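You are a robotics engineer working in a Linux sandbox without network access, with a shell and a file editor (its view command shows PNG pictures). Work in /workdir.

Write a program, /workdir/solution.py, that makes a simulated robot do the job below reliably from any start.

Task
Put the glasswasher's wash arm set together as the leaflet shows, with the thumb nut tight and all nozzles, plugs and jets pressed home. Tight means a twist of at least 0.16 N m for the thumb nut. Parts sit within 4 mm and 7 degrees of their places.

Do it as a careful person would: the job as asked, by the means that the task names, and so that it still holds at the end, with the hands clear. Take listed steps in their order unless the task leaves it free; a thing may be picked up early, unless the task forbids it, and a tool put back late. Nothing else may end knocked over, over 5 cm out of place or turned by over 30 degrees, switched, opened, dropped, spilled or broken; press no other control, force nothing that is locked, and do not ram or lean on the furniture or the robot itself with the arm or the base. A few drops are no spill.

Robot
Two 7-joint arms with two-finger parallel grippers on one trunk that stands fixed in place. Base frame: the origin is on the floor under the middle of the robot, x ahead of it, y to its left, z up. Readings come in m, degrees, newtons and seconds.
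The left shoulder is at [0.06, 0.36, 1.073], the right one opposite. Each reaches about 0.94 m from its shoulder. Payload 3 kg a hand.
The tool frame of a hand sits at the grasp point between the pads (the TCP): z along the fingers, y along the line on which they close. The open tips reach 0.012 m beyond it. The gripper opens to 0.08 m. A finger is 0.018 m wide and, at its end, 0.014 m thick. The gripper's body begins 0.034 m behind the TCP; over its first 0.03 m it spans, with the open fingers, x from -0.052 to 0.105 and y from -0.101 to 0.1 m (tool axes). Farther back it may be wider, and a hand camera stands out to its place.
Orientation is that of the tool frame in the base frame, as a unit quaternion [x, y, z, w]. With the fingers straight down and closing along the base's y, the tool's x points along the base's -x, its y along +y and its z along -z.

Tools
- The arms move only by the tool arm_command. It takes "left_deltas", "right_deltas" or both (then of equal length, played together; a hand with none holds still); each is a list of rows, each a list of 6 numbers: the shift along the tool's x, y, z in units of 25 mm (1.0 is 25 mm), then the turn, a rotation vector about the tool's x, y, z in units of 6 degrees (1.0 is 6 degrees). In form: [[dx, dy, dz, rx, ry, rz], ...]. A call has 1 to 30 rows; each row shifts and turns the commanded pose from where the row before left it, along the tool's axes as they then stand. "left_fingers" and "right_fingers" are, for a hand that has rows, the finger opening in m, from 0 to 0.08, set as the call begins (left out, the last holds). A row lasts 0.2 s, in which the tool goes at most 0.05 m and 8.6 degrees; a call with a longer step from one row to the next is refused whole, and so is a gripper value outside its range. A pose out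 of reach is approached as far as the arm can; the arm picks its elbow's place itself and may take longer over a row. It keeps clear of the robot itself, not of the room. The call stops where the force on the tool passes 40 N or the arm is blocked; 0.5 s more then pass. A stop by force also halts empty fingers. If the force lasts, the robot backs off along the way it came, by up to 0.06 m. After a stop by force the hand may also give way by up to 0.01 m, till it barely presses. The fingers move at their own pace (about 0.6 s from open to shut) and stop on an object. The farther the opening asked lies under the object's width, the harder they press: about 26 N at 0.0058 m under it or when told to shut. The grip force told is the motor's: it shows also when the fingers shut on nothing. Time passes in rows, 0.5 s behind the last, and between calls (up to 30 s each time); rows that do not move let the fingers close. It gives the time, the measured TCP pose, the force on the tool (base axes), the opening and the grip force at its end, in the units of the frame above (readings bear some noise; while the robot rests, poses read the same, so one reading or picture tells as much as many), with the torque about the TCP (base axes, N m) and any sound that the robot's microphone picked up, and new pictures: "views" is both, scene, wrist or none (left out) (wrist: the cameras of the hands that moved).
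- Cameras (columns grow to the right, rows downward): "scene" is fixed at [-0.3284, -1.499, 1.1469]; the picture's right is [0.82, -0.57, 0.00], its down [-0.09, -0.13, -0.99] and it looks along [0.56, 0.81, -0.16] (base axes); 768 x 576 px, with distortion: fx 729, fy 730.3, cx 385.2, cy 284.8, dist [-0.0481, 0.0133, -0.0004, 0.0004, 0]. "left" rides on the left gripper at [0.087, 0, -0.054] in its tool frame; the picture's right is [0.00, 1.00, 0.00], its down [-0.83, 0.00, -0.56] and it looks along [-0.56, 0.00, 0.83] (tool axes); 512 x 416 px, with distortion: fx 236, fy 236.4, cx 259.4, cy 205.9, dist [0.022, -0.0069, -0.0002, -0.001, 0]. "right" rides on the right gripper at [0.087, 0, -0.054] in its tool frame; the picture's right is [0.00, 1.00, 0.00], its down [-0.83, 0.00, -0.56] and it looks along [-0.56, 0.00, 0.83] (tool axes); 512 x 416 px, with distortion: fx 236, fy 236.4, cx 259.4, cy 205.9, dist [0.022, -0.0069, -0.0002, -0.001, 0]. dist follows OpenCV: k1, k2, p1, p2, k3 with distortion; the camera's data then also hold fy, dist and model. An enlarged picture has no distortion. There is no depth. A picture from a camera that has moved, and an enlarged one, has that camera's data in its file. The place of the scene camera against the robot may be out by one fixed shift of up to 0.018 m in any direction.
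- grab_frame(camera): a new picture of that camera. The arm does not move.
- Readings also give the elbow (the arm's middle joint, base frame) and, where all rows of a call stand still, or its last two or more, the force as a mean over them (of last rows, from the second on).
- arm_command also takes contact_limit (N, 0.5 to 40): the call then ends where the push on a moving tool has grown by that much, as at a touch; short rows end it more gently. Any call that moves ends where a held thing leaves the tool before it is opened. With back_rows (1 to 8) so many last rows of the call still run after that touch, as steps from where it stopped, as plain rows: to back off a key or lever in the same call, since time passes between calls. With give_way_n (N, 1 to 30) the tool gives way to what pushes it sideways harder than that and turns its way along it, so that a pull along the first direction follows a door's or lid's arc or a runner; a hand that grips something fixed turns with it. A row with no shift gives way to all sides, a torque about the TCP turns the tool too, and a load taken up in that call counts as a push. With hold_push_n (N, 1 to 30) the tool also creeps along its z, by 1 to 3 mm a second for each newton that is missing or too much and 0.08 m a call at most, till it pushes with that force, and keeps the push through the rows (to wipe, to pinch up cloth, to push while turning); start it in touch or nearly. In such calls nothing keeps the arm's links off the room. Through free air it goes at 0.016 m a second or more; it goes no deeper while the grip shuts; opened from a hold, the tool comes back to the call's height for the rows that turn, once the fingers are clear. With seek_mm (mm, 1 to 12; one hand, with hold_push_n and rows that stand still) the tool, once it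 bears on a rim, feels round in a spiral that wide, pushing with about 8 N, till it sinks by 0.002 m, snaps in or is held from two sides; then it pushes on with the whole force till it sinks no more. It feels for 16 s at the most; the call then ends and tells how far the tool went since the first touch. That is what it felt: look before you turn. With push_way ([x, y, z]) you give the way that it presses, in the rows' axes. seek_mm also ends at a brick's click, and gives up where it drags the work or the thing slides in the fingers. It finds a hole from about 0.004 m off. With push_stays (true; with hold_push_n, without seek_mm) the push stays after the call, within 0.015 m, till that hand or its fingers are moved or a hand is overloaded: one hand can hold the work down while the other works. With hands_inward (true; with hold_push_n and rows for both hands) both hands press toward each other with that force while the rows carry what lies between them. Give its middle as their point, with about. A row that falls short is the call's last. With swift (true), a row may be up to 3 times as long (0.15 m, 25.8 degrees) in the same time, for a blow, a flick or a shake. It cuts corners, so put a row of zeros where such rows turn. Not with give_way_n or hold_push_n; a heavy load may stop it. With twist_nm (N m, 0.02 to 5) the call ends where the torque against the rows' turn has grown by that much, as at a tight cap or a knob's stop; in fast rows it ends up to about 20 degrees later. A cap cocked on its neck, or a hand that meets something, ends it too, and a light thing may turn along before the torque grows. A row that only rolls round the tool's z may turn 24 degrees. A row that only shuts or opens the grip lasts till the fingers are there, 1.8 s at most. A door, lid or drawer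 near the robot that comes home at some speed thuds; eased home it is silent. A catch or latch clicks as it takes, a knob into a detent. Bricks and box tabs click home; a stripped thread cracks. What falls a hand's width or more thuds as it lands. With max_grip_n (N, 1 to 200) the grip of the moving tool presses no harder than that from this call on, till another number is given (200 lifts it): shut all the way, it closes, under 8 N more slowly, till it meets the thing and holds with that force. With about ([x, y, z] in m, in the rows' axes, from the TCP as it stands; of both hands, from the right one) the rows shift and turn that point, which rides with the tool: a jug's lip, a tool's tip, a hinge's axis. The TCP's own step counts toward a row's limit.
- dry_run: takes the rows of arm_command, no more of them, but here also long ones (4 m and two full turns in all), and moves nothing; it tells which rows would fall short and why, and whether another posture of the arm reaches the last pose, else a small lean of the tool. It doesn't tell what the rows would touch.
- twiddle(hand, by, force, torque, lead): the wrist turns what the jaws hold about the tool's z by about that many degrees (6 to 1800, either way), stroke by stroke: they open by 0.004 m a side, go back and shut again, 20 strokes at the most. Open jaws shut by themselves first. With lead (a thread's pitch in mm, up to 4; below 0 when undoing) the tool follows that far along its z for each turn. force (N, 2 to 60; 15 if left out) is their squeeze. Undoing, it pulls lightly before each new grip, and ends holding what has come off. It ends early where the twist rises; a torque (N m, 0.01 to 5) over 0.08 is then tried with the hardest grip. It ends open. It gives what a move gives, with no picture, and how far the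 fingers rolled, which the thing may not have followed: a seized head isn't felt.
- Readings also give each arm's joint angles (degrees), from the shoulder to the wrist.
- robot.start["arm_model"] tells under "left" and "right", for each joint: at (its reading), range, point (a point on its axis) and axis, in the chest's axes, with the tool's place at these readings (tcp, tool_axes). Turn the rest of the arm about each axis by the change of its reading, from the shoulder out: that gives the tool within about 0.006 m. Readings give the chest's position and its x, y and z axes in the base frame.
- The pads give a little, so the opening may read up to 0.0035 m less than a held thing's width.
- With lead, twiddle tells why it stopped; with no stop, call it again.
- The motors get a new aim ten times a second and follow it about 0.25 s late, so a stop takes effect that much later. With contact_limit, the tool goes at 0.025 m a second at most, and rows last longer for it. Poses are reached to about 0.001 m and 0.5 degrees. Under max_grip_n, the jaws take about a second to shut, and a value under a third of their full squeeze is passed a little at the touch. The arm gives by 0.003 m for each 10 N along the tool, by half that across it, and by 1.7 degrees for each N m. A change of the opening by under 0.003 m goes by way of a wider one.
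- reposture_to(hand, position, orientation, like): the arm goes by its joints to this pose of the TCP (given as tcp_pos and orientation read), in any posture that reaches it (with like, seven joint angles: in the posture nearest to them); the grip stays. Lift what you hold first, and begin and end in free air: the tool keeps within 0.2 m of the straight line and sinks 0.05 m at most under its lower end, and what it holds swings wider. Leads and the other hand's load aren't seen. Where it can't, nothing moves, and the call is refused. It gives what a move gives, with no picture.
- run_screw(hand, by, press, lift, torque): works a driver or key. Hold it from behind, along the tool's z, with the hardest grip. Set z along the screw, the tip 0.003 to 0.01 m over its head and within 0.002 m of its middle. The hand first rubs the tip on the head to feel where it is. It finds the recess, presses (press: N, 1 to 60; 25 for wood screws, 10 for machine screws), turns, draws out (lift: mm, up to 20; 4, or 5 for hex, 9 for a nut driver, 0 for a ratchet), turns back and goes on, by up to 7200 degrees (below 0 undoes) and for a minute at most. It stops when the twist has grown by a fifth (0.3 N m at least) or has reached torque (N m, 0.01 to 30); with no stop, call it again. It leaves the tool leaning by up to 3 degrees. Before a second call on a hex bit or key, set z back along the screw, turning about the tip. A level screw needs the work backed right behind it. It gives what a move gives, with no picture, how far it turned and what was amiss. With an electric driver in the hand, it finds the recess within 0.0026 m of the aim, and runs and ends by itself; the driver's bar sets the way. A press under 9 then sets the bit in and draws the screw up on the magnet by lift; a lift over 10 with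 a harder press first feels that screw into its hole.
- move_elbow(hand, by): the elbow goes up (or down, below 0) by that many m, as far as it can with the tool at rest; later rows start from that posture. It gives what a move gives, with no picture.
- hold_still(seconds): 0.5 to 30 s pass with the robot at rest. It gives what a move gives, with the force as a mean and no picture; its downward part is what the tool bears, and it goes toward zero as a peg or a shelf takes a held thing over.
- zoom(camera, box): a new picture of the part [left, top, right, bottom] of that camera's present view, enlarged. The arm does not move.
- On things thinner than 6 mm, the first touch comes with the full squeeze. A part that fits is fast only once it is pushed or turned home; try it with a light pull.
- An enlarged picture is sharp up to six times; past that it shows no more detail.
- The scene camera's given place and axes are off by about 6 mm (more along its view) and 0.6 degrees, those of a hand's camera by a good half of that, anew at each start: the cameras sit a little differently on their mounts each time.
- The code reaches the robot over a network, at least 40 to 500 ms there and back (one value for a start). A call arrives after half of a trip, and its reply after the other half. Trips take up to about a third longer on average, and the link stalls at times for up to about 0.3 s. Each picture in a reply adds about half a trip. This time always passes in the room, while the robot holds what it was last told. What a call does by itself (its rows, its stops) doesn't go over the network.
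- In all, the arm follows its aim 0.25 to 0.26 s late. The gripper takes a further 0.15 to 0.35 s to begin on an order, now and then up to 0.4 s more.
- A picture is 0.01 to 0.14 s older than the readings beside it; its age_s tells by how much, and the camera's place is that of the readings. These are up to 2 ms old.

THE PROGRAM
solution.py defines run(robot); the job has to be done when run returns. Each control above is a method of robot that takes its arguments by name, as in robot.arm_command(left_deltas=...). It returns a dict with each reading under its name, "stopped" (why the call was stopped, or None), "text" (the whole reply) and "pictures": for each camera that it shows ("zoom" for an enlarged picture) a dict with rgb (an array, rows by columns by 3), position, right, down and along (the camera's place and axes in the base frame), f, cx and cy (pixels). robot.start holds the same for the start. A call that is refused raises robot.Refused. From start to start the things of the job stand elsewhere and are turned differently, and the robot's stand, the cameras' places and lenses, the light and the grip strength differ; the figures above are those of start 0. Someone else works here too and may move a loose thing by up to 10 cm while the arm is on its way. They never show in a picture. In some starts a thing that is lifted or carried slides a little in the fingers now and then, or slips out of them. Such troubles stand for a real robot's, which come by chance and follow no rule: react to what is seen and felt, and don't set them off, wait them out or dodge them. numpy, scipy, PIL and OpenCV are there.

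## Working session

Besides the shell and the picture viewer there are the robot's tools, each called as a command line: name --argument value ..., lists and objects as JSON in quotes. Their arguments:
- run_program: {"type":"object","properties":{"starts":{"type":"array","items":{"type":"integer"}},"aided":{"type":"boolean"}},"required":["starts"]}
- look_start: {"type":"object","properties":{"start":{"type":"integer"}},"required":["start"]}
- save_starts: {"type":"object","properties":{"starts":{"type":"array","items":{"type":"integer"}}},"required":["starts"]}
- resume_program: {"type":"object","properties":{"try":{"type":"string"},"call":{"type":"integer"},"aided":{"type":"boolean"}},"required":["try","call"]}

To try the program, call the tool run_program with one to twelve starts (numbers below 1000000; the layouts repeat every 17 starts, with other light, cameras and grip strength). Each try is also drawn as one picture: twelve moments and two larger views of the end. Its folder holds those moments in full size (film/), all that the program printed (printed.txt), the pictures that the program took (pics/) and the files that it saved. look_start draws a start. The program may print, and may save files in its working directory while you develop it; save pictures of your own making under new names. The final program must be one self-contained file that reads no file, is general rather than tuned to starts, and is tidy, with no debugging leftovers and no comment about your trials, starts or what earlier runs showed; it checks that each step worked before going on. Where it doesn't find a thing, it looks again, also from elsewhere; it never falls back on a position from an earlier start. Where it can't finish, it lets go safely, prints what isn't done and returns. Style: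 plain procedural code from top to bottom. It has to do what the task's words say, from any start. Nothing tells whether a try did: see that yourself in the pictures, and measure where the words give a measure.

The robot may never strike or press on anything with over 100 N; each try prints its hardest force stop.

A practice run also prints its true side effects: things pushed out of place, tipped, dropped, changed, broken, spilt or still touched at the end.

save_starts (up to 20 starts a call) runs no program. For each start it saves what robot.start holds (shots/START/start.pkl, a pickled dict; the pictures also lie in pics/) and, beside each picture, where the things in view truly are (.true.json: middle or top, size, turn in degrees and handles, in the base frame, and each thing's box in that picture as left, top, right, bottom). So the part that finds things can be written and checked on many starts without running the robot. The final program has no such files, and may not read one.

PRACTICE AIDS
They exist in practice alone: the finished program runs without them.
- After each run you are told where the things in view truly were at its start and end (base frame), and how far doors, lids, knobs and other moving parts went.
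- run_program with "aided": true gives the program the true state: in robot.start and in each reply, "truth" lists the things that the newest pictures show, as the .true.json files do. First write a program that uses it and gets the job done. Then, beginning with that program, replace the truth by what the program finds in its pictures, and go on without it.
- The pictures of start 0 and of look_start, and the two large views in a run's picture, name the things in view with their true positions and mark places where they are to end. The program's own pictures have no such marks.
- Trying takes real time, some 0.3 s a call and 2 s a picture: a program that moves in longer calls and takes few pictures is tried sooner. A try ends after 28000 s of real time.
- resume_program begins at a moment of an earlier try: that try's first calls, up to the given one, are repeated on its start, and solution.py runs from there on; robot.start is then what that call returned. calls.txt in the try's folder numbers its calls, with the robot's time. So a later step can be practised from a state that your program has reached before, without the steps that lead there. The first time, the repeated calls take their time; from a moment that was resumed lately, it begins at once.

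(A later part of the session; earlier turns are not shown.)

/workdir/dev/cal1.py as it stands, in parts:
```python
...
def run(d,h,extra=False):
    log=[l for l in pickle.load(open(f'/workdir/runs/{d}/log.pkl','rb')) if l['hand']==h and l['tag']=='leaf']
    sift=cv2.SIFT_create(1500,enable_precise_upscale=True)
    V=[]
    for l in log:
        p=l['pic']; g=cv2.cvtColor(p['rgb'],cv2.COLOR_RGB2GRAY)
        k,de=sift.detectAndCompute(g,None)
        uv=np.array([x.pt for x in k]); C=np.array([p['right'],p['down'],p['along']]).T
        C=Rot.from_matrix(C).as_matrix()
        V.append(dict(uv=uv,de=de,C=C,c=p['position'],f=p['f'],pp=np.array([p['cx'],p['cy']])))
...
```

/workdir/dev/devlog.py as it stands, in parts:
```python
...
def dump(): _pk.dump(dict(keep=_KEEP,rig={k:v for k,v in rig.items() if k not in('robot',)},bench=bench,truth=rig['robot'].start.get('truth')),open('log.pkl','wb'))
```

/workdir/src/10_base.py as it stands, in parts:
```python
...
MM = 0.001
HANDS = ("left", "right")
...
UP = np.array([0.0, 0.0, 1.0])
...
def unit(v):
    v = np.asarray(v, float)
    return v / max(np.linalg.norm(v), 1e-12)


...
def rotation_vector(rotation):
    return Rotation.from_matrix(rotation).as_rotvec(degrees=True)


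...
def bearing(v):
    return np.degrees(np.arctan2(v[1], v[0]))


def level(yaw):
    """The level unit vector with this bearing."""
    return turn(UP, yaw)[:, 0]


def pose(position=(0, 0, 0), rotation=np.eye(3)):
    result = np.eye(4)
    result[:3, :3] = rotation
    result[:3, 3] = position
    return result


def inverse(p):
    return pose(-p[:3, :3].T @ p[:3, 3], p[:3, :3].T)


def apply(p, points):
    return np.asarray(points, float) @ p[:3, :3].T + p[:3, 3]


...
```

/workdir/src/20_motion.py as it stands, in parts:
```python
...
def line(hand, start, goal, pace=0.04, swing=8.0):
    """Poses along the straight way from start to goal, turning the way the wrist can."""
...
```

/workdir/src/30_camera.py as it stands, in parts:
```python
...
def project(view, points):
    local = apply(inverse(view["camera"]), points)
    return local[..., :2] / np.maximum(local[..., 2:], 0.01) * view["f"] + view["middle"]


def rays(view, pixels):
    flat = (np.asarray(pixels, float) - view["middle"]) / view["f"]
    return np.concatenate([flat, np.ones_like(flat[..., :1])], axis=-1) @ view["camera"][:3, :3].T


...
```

View /workdir/pics/s.png

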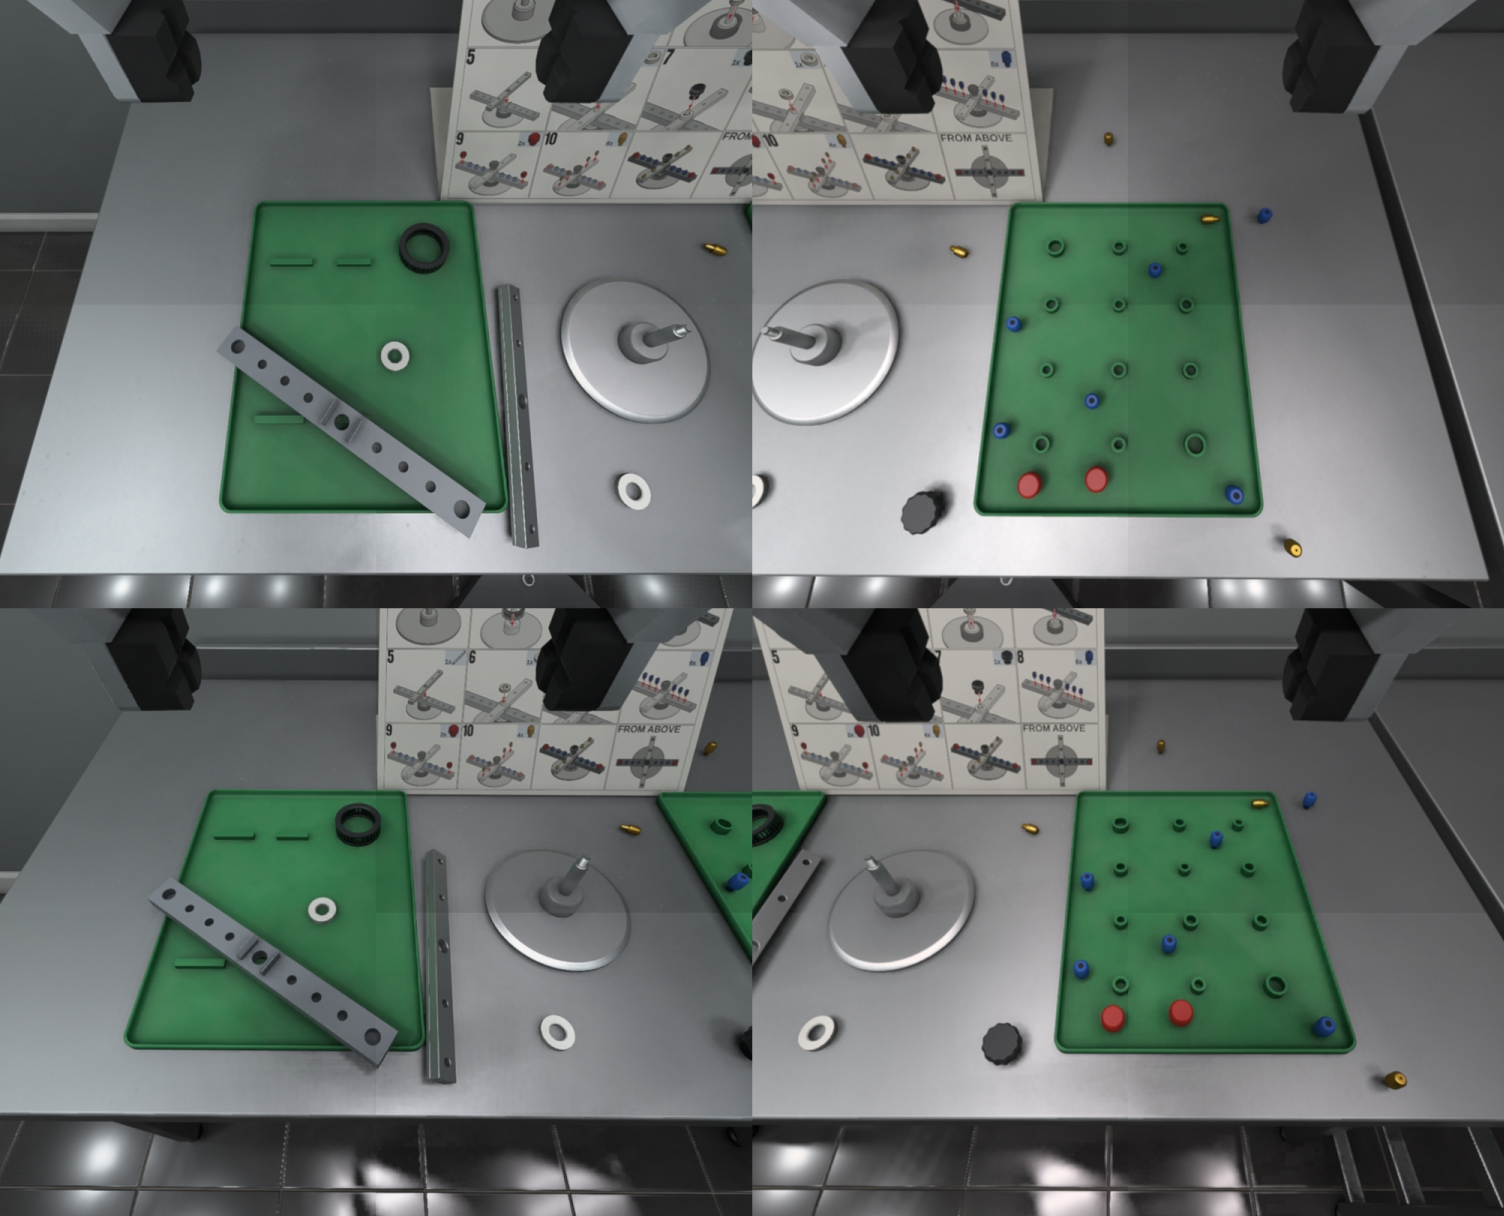

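```bash
cd /workdir
python3 - <<'EOF'
import pickle,cv2,numpy as np
rows=[]
for s,h in((0,'left'),(1,'right')):
    L=pickle.load(open(f'/workdir/runs/006_start{s}/log.pkl','rb'))['keep']
    v=[(255*(k['view']['rgb']/255.)**0.6).astype('u1') for k in L if k['tag']=='fing' and k['view']['hand']==h]
    rows.append(np.hstack(v))
    if s==0: big=cv2.resize(v[1],None,fx=2,fy=2,interpolation=cv2.INTER_CUBIC)
for x in range(0,1024,100): cv2.line(big,(x,0),(x,8),(255,0,0)); cv2.putText(big,str(x//2),(x+2,20),0,.4,(255,0,0))
for y in range(0,832,100): cv2.line(big,(0,y),(8,y),(255,0,0)); cv2.putText(big,str(y//2),(10,y+4),0,.4,(255,0,0))
cv2.imwrite('/workdir/pics/s.png',np.vstack(rows)[...,::-1]); cv2.imwrite('/workdir/pics/s1.png',big[...,::-1])
EOF
```

```text
(no output)
```

View /workdir/pics/s.png

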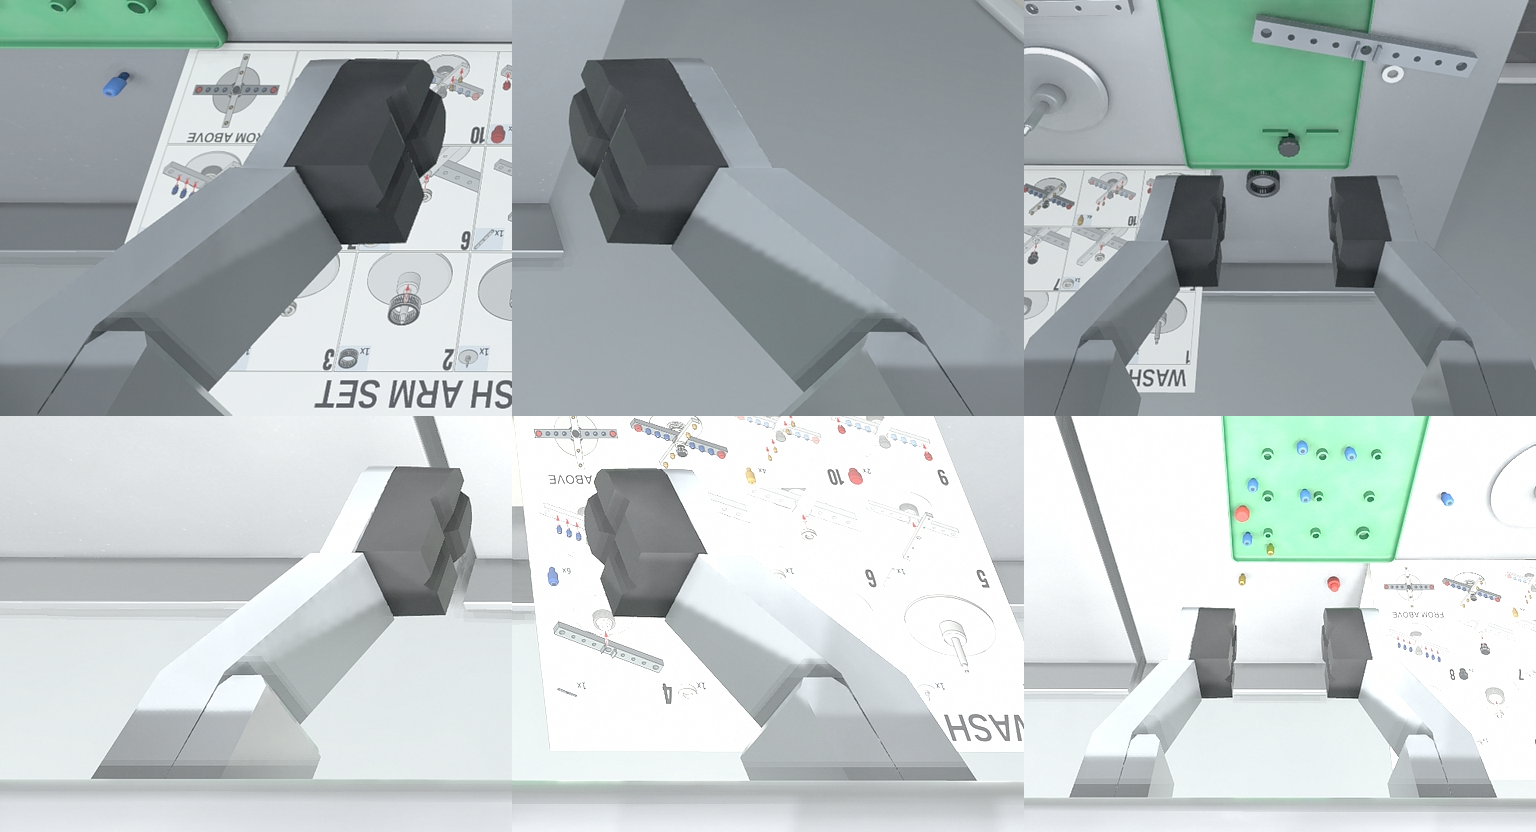

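View /workdir/pics/s1.png

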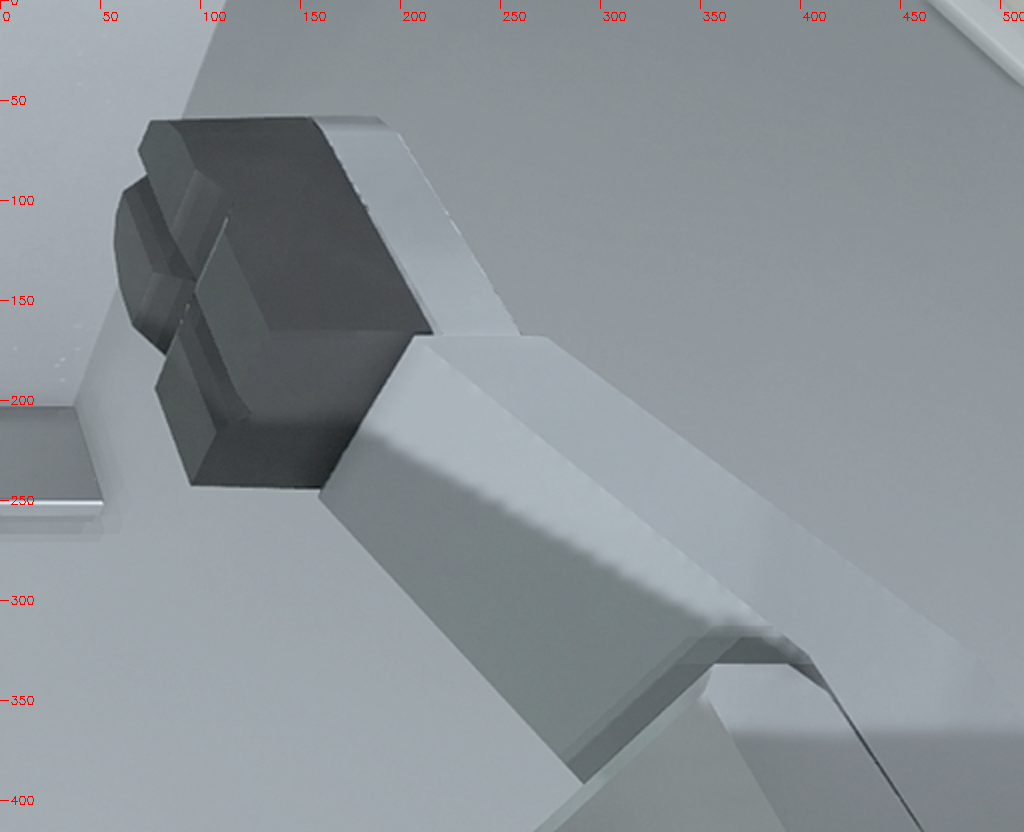

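```bash
cd /workdir; cat > src/40_fit.py <<'EOF'
# ---------------------------------------------------------------- fitting a shape to the edges in pictures

def inside(shape, points):
    """Which of these points, given in the shape's own frame, lie in its material."""
    x, y, z = np.moveaxis(points, -1, 0)
    result = np.zeros(x.shape, bool)
    if len(shape["profile"]):
        radii, heights = shape["profile"].T
        result |= np.hypot(x, y) < np.interp(z, heights, radii, left=0, right=0)
    for low, high in shape["boxes"]:
        result |= ((points > low) & (points < high)).all(axis=-1)
    for along, radius, floor in shape["holes"]:
        result &= (np.hypot(x - along, y) > radius) | (z < floor)
    return result


def outline(shape, eye, spacing):
    """Points and directions along a shape's edges as seen from the eye, in the shape's own frame."""
    lines = list(shape["lines"])
    for (r0, z0), (r1, z1) in zip(shape["profile"], shape["profile"][1:]):
        if z1 - z0 > 1.5 * MM:
            cosine = (r0 + (eye[2] - z0) * (r1 - r0) / (z1 - z0)) / max(np.hypot(*eye[:2]), 1e-6)
            for side in (-1, 1) if abs(cosine) < 1 else ():
                way = level(bearing(eye) + side * np.degrees(np.arccos(cosine)))
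                lines.append((r0 * way + z0 * UP, r1 * way + z1 * UP))
    points, ways = [], []
    for a, b in lines:
        count = int(np.clip(np.linalg.norm(b - a) / spacing, 2, 60))
        points.append(a + (np.arange(count)[:, None] + 0.5) / count * (b - a))
        ways.append(np.tile(unit(b - a), (count, 1)))
    for along, radius, z in shape["rims"]:
        count = int(np.clip(2 * np.pi * radius / spacing, 12, 120))
        angles = np.arange(count) * 2 * np.pi / count
        cos, sin = np.cos(angles), np.sin(angles)
        points.append(np.column_stack([along + radius * cos, radius * sin, np.full(count, z)]))
        ways.append(np.column_stack([-sin, cos, np.zeros(count)]))
    return np.vstack(points), np.vstack(ways)


def visible_edges(shape, place, view, blockers=()):
    """The points of a shape's edges that a view shows, and the edges' directions, in the base frame."""
    eye = view["camera"][:3, 3]
    local_eye = apply(inverse(place), eye)
    points, ways = outline(shape, local_eye, 6 * np.linalg.norm(local_eye) / view["f"])
    steps = np.concatenate([[0.5, 1, 2, 3], np.arange(4.5, 90, 3)])[:, None, None] * MM
    sight = points + steps * (local_eye - points) / np.linalg.norm(local_eye - points, axis=1, keepdims=True)
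    shown = ~inside(shape, sight + 0.08 * MM * shape["outward"](sight)).any(axis=0)
    if shape is not view.get("subject"):
        blockers = [*blockers, (fingers_shape(view["opening"]), view["tool"])]
    for other, other_place in blockers:
        shown &= ~inside(other, apply(inverse(other_place) @ place, sight)).any(axis=0)
    points, ways = apply(place, points), ways @ place[:3, :3].T
    pixels = project(view, points)
    shown &= ((pixels > 3) & (pixels < np.array(view["rgb"].shape[1::-1]) - 4)).all(axis=1)
    return points[shown], ways[shown]
EOF
cat > src/40_fit.py <<'EOF'
# ---------------------------------------------------------------- fitting a shape to the edges in pictures

def inside(shape, points, skin=0.0):
    """Which of these points, given in the shape's own frame, lie deeper than skin in its material."""
    x, y, z = np.moveaxis(points, -1, 0)
    result = np.zeros(x.shape, bool)
    if len(shape["profile"]):
        radii, heights = shape["profile"].T
        result |= np.hypot(x, y) < np.interp(z, heights, radii, left=0, right=0) - skin
    for low, high in shape["boxes"]:
        result |= ((points > low + skin) & (points < high - skin)).all(axis=-1)
    for along, radius, floor in shape["holes"]:
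        result &= (np.hypot(x - along, y) > radius + skin) | (z < floor)
    return result


def outline(shape, eye, spacing):
    """Points and directions along a shape's edges as seen from the eye, in the shape's own frame."""
    lines = list(shape["lines"])
    for (r0, z0), (r1, z1) in zip(shape["profile"], shape["profile"][1:]):
        if z1 - z0 > 1.5 * MM:
            cosine = (r0 + (eye[2] - z0) * (r1 - r0) / (z1 - z0)) / max(np.hypot(*eye[:2]), 1e-6)
            for side in (-1, 1) if abs(cosine) < 1 else ():
                way = level(bearing(eye) + side * np.degrees(np.arccos(cosine)))
                lines.append((r0 * way + z0 * UP, r1 * way + z1 * UP))
    points, ways = [], []
    for a, b in lines:
        count = int(np.clip(np.linalg.norm(b - a) / spacing, 2, 60))
        points.append(a + (np.arange(count)[:, None] + 0.5) / count * (b - a))
        ways.append(np.tile(unit(b - a), (count, 1)))
    for along, radius, z in shape["rims"]:
        count = int(np.clip(2 * np.pi * radius / spacing, 12, 120))
        angles = np.arange(count) * 2 * np.pi / count
        cos, sin = np.cos(angles), np.sin(angles)
        points.append(np.column_stack([along + radius * cos, radius * sin, np.full(count, z)]))
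        ways.append(np.column_stack([-sin, cos, np.zeros(count)]))
    return np.vstack(points), np.vstack(ways)


def visible_edges(shape, place, view, blockers=()):
    """The points of a shape's edges that a view shows (base frame), with their normals in the picture."""
    eye = apply(inverse(place), view["camera"][:3, 3])
    points, ways = outline(shape, eye, 6 * np.linalg.norm(eye) / view["f"])
    steps = np.concatenate([[0.4, 0.8, 1.4, 2, 3], np.arange(4.5, 90, 3)])[:, None, None] * MM
    sight = points + steps * (eye - points) / np.linalg.norm(eye - points, axis=1, keepdims=True)
    shown = ~inside(shape, sight, 0.05 * MM).any(axis=0)
    if "opening" in view:
        blockers = [*blockers, (fingers_shape(view["opening"]), view["tool"])]
    for other, other_place in blockers:
        shown &= ~inside(other, apply(inverse(other_place) @ place, sight)).any(axis=0)
    pixels = project(view, apply(place, points))
    shown &= ((pixels > 3) & (pixels < np.array(view["rgb"].shape[1::-1]) - 4)).all(axis=1)
    along = project(view, apply(place, points + 0.1 * MM * ways)) - pixels
    normals = along[:, ::-1] * [1, -1] / np.maximum(np.linalg.norm(along, axis=1, keepdims=True), 1e-9)
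    return apply(place, points[shown]), normals[shown]


def sample(image, pixels):
    """Bilinear samples at an array (rows, columns, 2) of pixels."""
    return cv2.remap(image, pixels.astype(np.float32), None, cv2.INTER_LINEAR).reshape(*pixels.shape[:2], -1)


def smooth(view):
    if "smooth" not in view:
        view["smooth"] = cv2.GaussianBlur(view["rgb"].astype(np.float32), (0, 0), 0.9)
    return view["smooth"]


def edge_field(image):
    """The thin edges of an image as vectors at twice their angle, of a length up to one."""
    gx, gy = (cv2.Sobel(image, cv2.CV_32F, *order, scale=1 / 8) for order in ((1, 0), (0, 1)))
    cos, sin = (gx * gx - gy * gy).mean(axis=-1), 2 * (gx * gy).mean(axis=-1)
    power = np.hypot(cos, sin) + 1e-9
    angle = np.arctan2(sin, cos) / 2
    grid = np.dstack(np.meshgrid(np.arange(image.shape[1]), np.arange(image.shape[0])))
    step = np.dstack([np.cos(angle), np.sin(angle)])
    ridge = (power >= sample(power, grid + step)[..., 0]) & (power > sample(power, grid - step)[..., 0])
    faint = (FAINT * (image.mean(axis=-1) + 40)) ** 2
    return np.dstack([cos, sin]) * (ridge * power / (power ** 2 + faint ** 2))[..., None]


def blurred_edges(view, blur):
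    if "edges" not in view:
        view["edges"] = edge_field(view.get("tinted", smooth(view)))
    return cv2.GaussianBlur(view["edges"], (0, 0), blur) * np.float32(2.5 * blur)


def pixel_rates(view, points, pivot, axes):
    """How the points' pixels move with shifts along the axes (m) and turns about them (degrees)."""
    motions = [np.broadcast_to(axis, points.shape) for axis in axes.T]
    motions += [np.cross(axis, points - pivot) * np.pi / 180 for axis in axes.T]
    here = project(view, points)
    return np.stack([(project(view, points + 1e-5 * m) - here) / 1e-5 for m in motions], axis=-1)


def nudged(place, change, axes):
    rotation = Rotation.from_rotvec(axes @ change[3:], degrees=True).as_matrix()
    return pose(place[:3, 3] + axes @ change[:3], rotation @ place[:3, :3])


def search(shape, place, views, spread, axes, blockers):
    """The best of many random poses within the spread, narrowed down over a few rounds."""
    parts = []
    for view in views:
        points, normals = visible_edges(shape, place, view, blockers)
        if len(points):
            every = len(points) // 150 + 1
            points, (nx, ny) = points[::every], normals[::every].T
            rates = pixel_rates(view, points, place[:3, 3], axes) * spread
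            parts.append((view, project(view, points), rates, np.column_stack([nx * nx - ny * ny, 2 * nx * ny])))
    if not parts:
        return place
    sway = np.mean([np.sqrt((rates ** 2).mean(axis=(0, 1))) for _, _, rates, _ in parts], axis=0)
    random = np.random.default_rng(0)
    changes = random.uniform(-1, 1, (2000, 6))
    blur = 1.5
    while np.prod(np.maximum(sway / blur, 1)) > 600:
        blur *= 1.2
    while True:
        scores = 0
        for view, pixels, rates, doubled in parts:
            moved = pixels + np.einsum("pij,nj->npi", rates, changes)
            scores = scores + (sample(blurred_edges(view, blur), moved) * doubled).sum(axis=(1, 2))
        best = changes[np.argsort(-scores)[:25]]
        if blur <= 1.5:
            return nudged(place, best[0] * spread, axes)
        jitter = random.normal(size=(30, 25, 6)) * np.minimum(0.6 * blur / np.maximum(sway, 1e-9), 0.3)
        changes = np.clip(np.vstack([best, (best + jitter).reshape(-1, 6)]), -1, 1)
        blur /= 1.6


def edges_near(view, pixels, normals, reach):
    """Offsets (pixels) and strengths (0 to 1) of the edges that cross each point's normal."""
    steps = np.arange(-reach - 2, reach + 3)
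    across = pixels[:, None] + steps[None, :, None] * normals[:, None]
    along = (normals[:, ::-1] * [1, -1])[:, None]
    profile = sum(sample(smooth(view), across + shift * along) for shift in (-2, 0, 2)) / 3
    slope = np.sqrt(((profile[:, 2:] - profile[:, :-2]) ** 2).mean(axis=-1)) / 2
    before, here, after = slope[:, :-2], slope[:, 1:-1], slope[:, 2:]
    peak = (here > before) & (here >= after)
    offsets = steps[2:-2] + np.where(peak, (after - before) / np.maximum(4 * here - 2 * before - 2 * after, 1e-6), 0)
    faint = FAINT * (profile[:, 2:-2].mean(axis=-1) + 40)
    return offsets, peak * here ** 4 / (here ** 4 + faint ** 4) * (here / slope.max(axis=1, keepdims=True).clip(1e-6)) ** 0.5


def refine(shape, place, views, spread, axes, blockers, anchor):
    """Draws the shape's edges onto the nearest edges in the views. Also gives the share that found one."""
    support = 0.0
    for width in (3.0, 2.0, 1.4, 1.0):
        found = []
        for view in views:
            points, normals = visible_edges(shape, place, view, blockers)
            if len(points):
                rates = np.einsum("pi,pij->pj", normals, pixel_rates(view, points, place[:3, 3], axes))
                found.append((rates * spread, *edges_near(view, project(view, points), normals, int(3 * width) + 1)))
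        if sum(len(part[0]) for part in found) < 12:
            return place, 0.0
        rates, offsets, strengths = (np.concatenate(part) for part in zip(*found))
        drift = np.concatenate([axes.T @ (place[:3, 3] - anchor[:3, 3]),
                                axes.T @ rotation_vector(place[:3, :3] @ anchor[:3, :3].T)]) / spread
        change = np.zeros(6)
        for _ in range(6):
            match = strengths * np.exp(-0.5 * ((offsets - (rates @ change)[:, None]) / width) ** 2)
            shares = match / (match.sum(axis=1, keepdims=True) + 0.1) / (3 * width) ** 2
            change = np.linalg.solve(rates.T * shares.sum(axis=1) @ rates + 4 * np.eye(6),
                                     rates.T @ (shares * offsets).sum(axis=1) - 4 * drift)
        place = nudged(place, change * spread, axes)
        support = (strengths * (np.abs(offsets - (rates @ change)[:, None]) < 1.5)).max(axis=1).mean()
    return place, float(support)


def fit(shape, place, views, shift, tilt, axes=np.eye(3), blockers=()):
    """The pose near place at which the shape best fits the views, and how well it does (0 to 1).

    shift (mm) and tilt (degrees) say how far it may be off along and about each of the axes.
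    """
    spread = np.maximum(np.concatenate([np.broadcast_to(shift, 3) * MM, np.broadcast_to(tilt, 3)]), 1e-6)
    rough = search(shape, place, views, spread, axes, blockers)
    return refine(shape, rough, views, spread, axes, blockers, place)


EOF
cat > dev/off.py <<'EOF'
import pickle,glob,sys,os,time
for _f in sorted(glob.glob('/workdir/src/*.py')): exec(compile(open(_f).read(),_f,'exec'))
np.set_printoptions(suppress=True,linewidth=200,precision=3)
def dbg(*a): print(*[np.round(x,4).tolist() if isinstance(x,np.ndarray) else round(float(x),4) if isinstance(x,(float,np.floating)) else x for x in a])
def keep(*a,**k): pass
def load(d): return pickle.load(open(glob.glob(f'/workdir/runs/{d}')[0]+'/log.pkl','rb'))
def draw(view,items,gamma=0.7,scale=1,blockers=(),text=None):
    im=(255*(view['rgb']/255.)**gamma).astype('u1')
    im=cv2.resize(im,None,fx=scale,fy=scale,interpolation=cv2.INTER_CUBIC if scale>1 else cv2.INTER_AREA)
    for n,(shape,place) in enumerate(items):
        pts,_=visible_edges(shape,place,view,blockers)
        for u in (project(view,pts)+.5)*scale-.5: cv2.circle(im,tuple((u*16).astype(int)),14,[(255,0,255),(255,255,0),(0,255,255)][n%3],-1,cv2.LINE_AA,4)
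    im=im[::-1,::-1].copy()
    if text: cv2.putText(im,text,(4,14),0,0.5,(255,0,0),1,cv2.LINE_AA)
    return im
def show(ims,cols=3,name='s'):
    ims=list(ims); H=max(i.shape[0] for i in ims); W=max(i.shape[1] for i in ims)
    ims=[np.pad(i,((0,H-i.shape[0]),(0,W-i.shape[1]),(0,0))) for i in ims]
    while len(ims)%cols: ims.append(np.zeros_like(ims[0]))
    cv2.imwrite(f'/workdir/pics/{name}.png',np.vstack([np.hstack(ims[i:i+cols]) for i in range(0,len(ims),cols)])[...,::-1])
EOF
cat > src/35_shapes.py <<'EOF'
# ---------------------------------------------------------------- the shapes of things (mm)

FAINT = 0.005


def make_shape(profile=(), rims=(), lines=(), boxes=(), holes=()):
    """A shape in its own frame: z is up and the origin is in the middle of its underside.

    profile: (radius, z) of a turned body; boxes: (low corner, high corner); holes: (x, radius, floor z).
    Its visible edges are the profile's outline, rims (x, radius, z) and lines (one end, other end).
    """
    parts = {"profile": profile, "rims": rims, "lines": lines, "boxes": boxes, "holes": holes}
    return {name: np.array(value, float) * MM for name, value in parts.items()}


EOF
cat > dev/fing.py <<'EOF'
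from off import *
# segments of the +y finger, y measured from the pad face
px=[((80,60.5),(150,59),9,9),((165,73),(213,161),9,9),((205,171),(162,239),8.5,-8.5),((155,244),(99,242),-8.7,-8.7),((94,239),(78,197),-8.7,-8.7),((163,253),(288,388),-9,-10),((280,174),(450,297),9,10)]
cams=[]
for s in(0,1,2,3,4,5,7,8,13):
    L=load(f'006_start{s}')
    for h in HANDS:
        V=[dict(k['view']) for k in L['keep'] if k['tag']=='fing' and k['view']['hand']==h]
        for v in V: v['w']=v.pop('opening'); v['camera']=L['rig']['mount'][h]
        cams.append(dict(V=V,name=f'{s}{h}',mount=L['rig']['mount'][h]))
c0=pickle.load(open('/workdir/runs/005_start0/cor.pkl','rb'))['left']
v=dict(cams[0]['V'][1],camera=c0[0]@c0[1]); o=v['camera'][:3,3]
seg=[]
for a,b,xa,xb in px:
    e=[]
    for u,x in((a,xa),(b,xb)):
        d=rays(v,u); p=o+d*(x*MM-o[0])/d[0]; e.append(p*1000-[0,v['w']*500,0])
    seg.append(e)
seg=np.array(seg); print(seg.reshape(-1,6))
def model(seg,w): return make_shape(lines=[(s+[0,w*500,0])*[1,sg,1] for s in seg for sg in(1,-1)])
for c in cams:
    V=c['V'][:2]; t=time.time()
    c['T'],sup=fit(model(seg,V[0]['w']),np.eye(4),V,[9,9,16],0.5,axes=c['mount'][:3,:3])
    print(c['name'],c['T'][:3,3]*1000,rotation_vector(c['T'][:3,:3]),round(sup,2),round(time.time()-t,2))
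for it,reach in enumerate((6,4,2,2)):
    obs=[]
    for ci,c in enumerate(cams):
        for v in c['V']:
            for si,s in enumerate(seg):
                for sg in(1,-1):
                    P=apply(c['T'],(s[0]+np.linspace(0,1,14)[:,None]*(s[1]-s[0])+[0,v['w']*500,0])*[1,sg,1]*MM); u=project(v,P)
                    if not((u>5)&(u<[507,411])).all(): continue
                    n=unit(u[-1]-u[0])[::-1]*[1,-1]; off,st=edges_near(v,u,np.tile(n,(14,1)),reach)
                    k=st.argmax(1); ok=st.max(1)>0.8
                    if ok.sum()>8:
                        q=(u+off[np.arange(14),k][:,None]*n)[ok]; l=cv2.fitLine(q.astype('f4'),cv2.DIST_HUBER,0.5,0.01,0.01).ravel(); tt=(q[[0,-1]]-l[2:])@l[:2]
                        r=rays(v,l[2:]+tt[:,None]*l[:2]); obs.append((ci,si,sg,v['w'],v['f'],*r.ravel()))
    obs=np.array(obs); ci=obs[:,0].astype(int); si=obs[:,1].astype(int); eye=np.array([c['mount'][:3,3] for c in cams])[ci]
    def res(x):
        S=x[:seg.size].reshape(seg.shape); C=x[seg.size:].reshape(-1,6); R=Rotation.from_rotvec(C[:,3:],degrees=True).as_matrix()
        P=S[si].copy(); P[...,1]=(P[...,1]+obs[:,3:4]*500)*obs[:,2:3]; P=(np.einsum('nij,nkj->nki',R[ci],P)+C[ci,None,:3])*MM-eye[:,None]
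        n=np.cross(P[:,0],P[:,1]); n/=np.linalg.norm(n,axis=1,keepdims=True)
        r=np.einsum('ni,nki->nk',n,obs[:,5:].reshape(-1,2,3))*obs[:,4:5]
        d=seg[:,1]-seg[:,0]; d/=np.linalg.norm(d,axis=1,keepdims=True)
        return np.concatenate([r.ravel(),((S-seg)*d[:,None]).sum(-1).ravel()*3,(S-seg).ravel()*0.02,C[:,:3].ravel()*0.3/3,C[:,3:].ravel()*0.3/0.2,
             [30*(S[2,0,0]+S[2,1,0]),3*(S[3,0,0]-S[3,1,0]),3*(S[0,0,0]-S[0,1,0])]])
    x0=np.r_[seg.ravel(),np.concatenate([np.r_[c['T'][:3,3]*1000,rotation_vector(c['T'][:3,:3])] for c in cams])]
    r=least_squares(res,x0,loss='soft_l1',f_scale=0.3,max_nfev=40)
    seg=r.x[:seg.size].reshape(seg.shape); C=r.x[seg.size:].reshape(-1,6)
    for c,x in zip(cams,C): c['T']=pose(x[:3]*MM,Rotation.from_rotvec(x[3:],degrees=True).as_matrix())
    e=r.fun[:2*len(obs)].reshape(-1,2); print(len(obs),[round(float(np.sqrt((e[si==k]**2).mean())),2) for k in range(len(seg))])
print(seg.reshape(-1,6)); print(C.mean(0),C.std(0))
for c in cams[:6]:
    cor=inverse(c['mount'])@inverse(c['T'])@c['mount']; print(c['name'],cor[:3,3]*1000,rotation_vector(cor[:3,:3]))
pickle.dump(seg,open('seg.pkl','wb'))
show([draw(v,[(model(seg,v['w']),c['T'])]) for c in(cams[3],cams[5]) for v in c['V']])
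EOF
cd dev; python3 fing.py
```

```text
[[  9.     -1.188   8.128   9.      8.135   8.409]
 [  9.      9.093   6.176   9.      9.012  -6.019]
 [  8.5     7.809  -6.931  -8.5     8.656  -5.911]
 [ -8.7     7.581  -6.438  -8.7     0.487  -6.207]
 [ -8.7    -0.017  -5.832  -8.7    -0.131  -0.279]
 [ -9.      8.265  -7.398 -10.     16.178 -21.303]
 [  9.     15.752  -7.568  10.     23.887 -20.593]]
0left [ 5.506 -0.627 -3.014] [-0.052  0.072  0.023] 0.92 0.26
0right [3.447 4.554 0.396] [ 0.032  0.129 -0.022] 0.9 0.2
1left [-2.612  1.627  0.921] [ 0.179  0.174 -0.154] 0.87 0.19
1right [-8.297  0.539  9.4  ] [-0.107  0.094  0.083] 0.97 0.2
2left [-5.202 -0.638 -1.751] [-0.114 -0.002 -0.015] 0.87 0.21
2right [ 2.671 -0.121  1.512] [0.009 0.149 0.006] 0.95 0.22
3left [ 1.508 -1.426 -2.877] [-0.005  0.191 -0.044] 0.88 0.21
3right [ 5.577  1.889 -1.791] [ 0.078  0.121 -0.028] 0.95 0.22
4left [ 5.258 -0.803 -3.602] [-0.032  0.208 -0.018] 0.91 0.2
4right [ 1.691 -0.903 -0.524] [ 0.141  0.017 -0.063] 0.93 0.19
5left [ 0.366  3.188 -1.012] [-0.092  0.035 -0.002] 0.88 0.22
5right [-4.17  -3.501  4.921] [-0.154  0.141  0.059] 0.94 0.2
7left [ 2.99  -0.027 -3.709] [-0.154  0.289 -0.02 ] 0.83 0.22
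7right [-2.747 -1.475  2.297] [0.033 0.055 0.01 ] 0.94 0.21
8left [ 3.385 -2.328 -2.765] [-0.208  0.04   0.087] 0.9 0.23
8right [-0.804  2.449 -0.671] [ 0.192  0.058 -0.071] 0.86 0.21
13left [-1.158 -0.353  6.645] [-0.472  0.039  0.315] 0.94 0.2
13right [-2.237  3.515  1.284] [0.037 0.256 0.039] 0.82 0.22
503 [0.42, 0.34, 0.23, 0.58, 1.0, 0.32, 0.5]
503 [0.42, 0.34, 0.22, 0.57, 0.97, 0.29, 0.33]
500 [0.36, 0.32, 0.22, 0.31, 0.42, 0.29, 0.33]
501 [0.35, 0.32, 0.22, 0.32, 0.43, 0.28, 0.33]
[[  6.503  -1.263  10.589   6.51    8.062  10.844]
 [  9.107   9.408   6.173   9.11    9.466  -6.022]
 [  8.553   8.003  -6.871  -8.553   7.988  -6.9  ]
 [ -9.299   7.594  -6.096  -9.295   0.498  -5.91 ]
 [ -8.859   0.217  -5.829  -8.639   0.051  -0.271]
 [ -8.917   8.408  -7.322 -10.047  16.375 -21.187]
 [  9.054  16.098  -7.341  10.415  23.645 -20.708]]
[-0.271  0.301  0.549 -0.05   0.01  -0.001] [3.857 2.096 3.536 0.181 0.205 0.151]
0left [0.498 2.67  5.02 ] [ 0.091  0.027 -0.083]
0right [-4.52   2.614  1.158] [-0.083  0.005  0.057]
1left [-1.263 -2.25  -2.635] [-0.154 -0.059  0.288]
1right [ -0.779  -1.917 -12.968] [ 0.002  0.047 -0.17 ]
2left [ 0.796 -5.083 -2.265] [ 0.338 -0.127 -0.075]
2right [ 0.092  2.625 -0.197] [-0.071  0.012 -0.005]
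```

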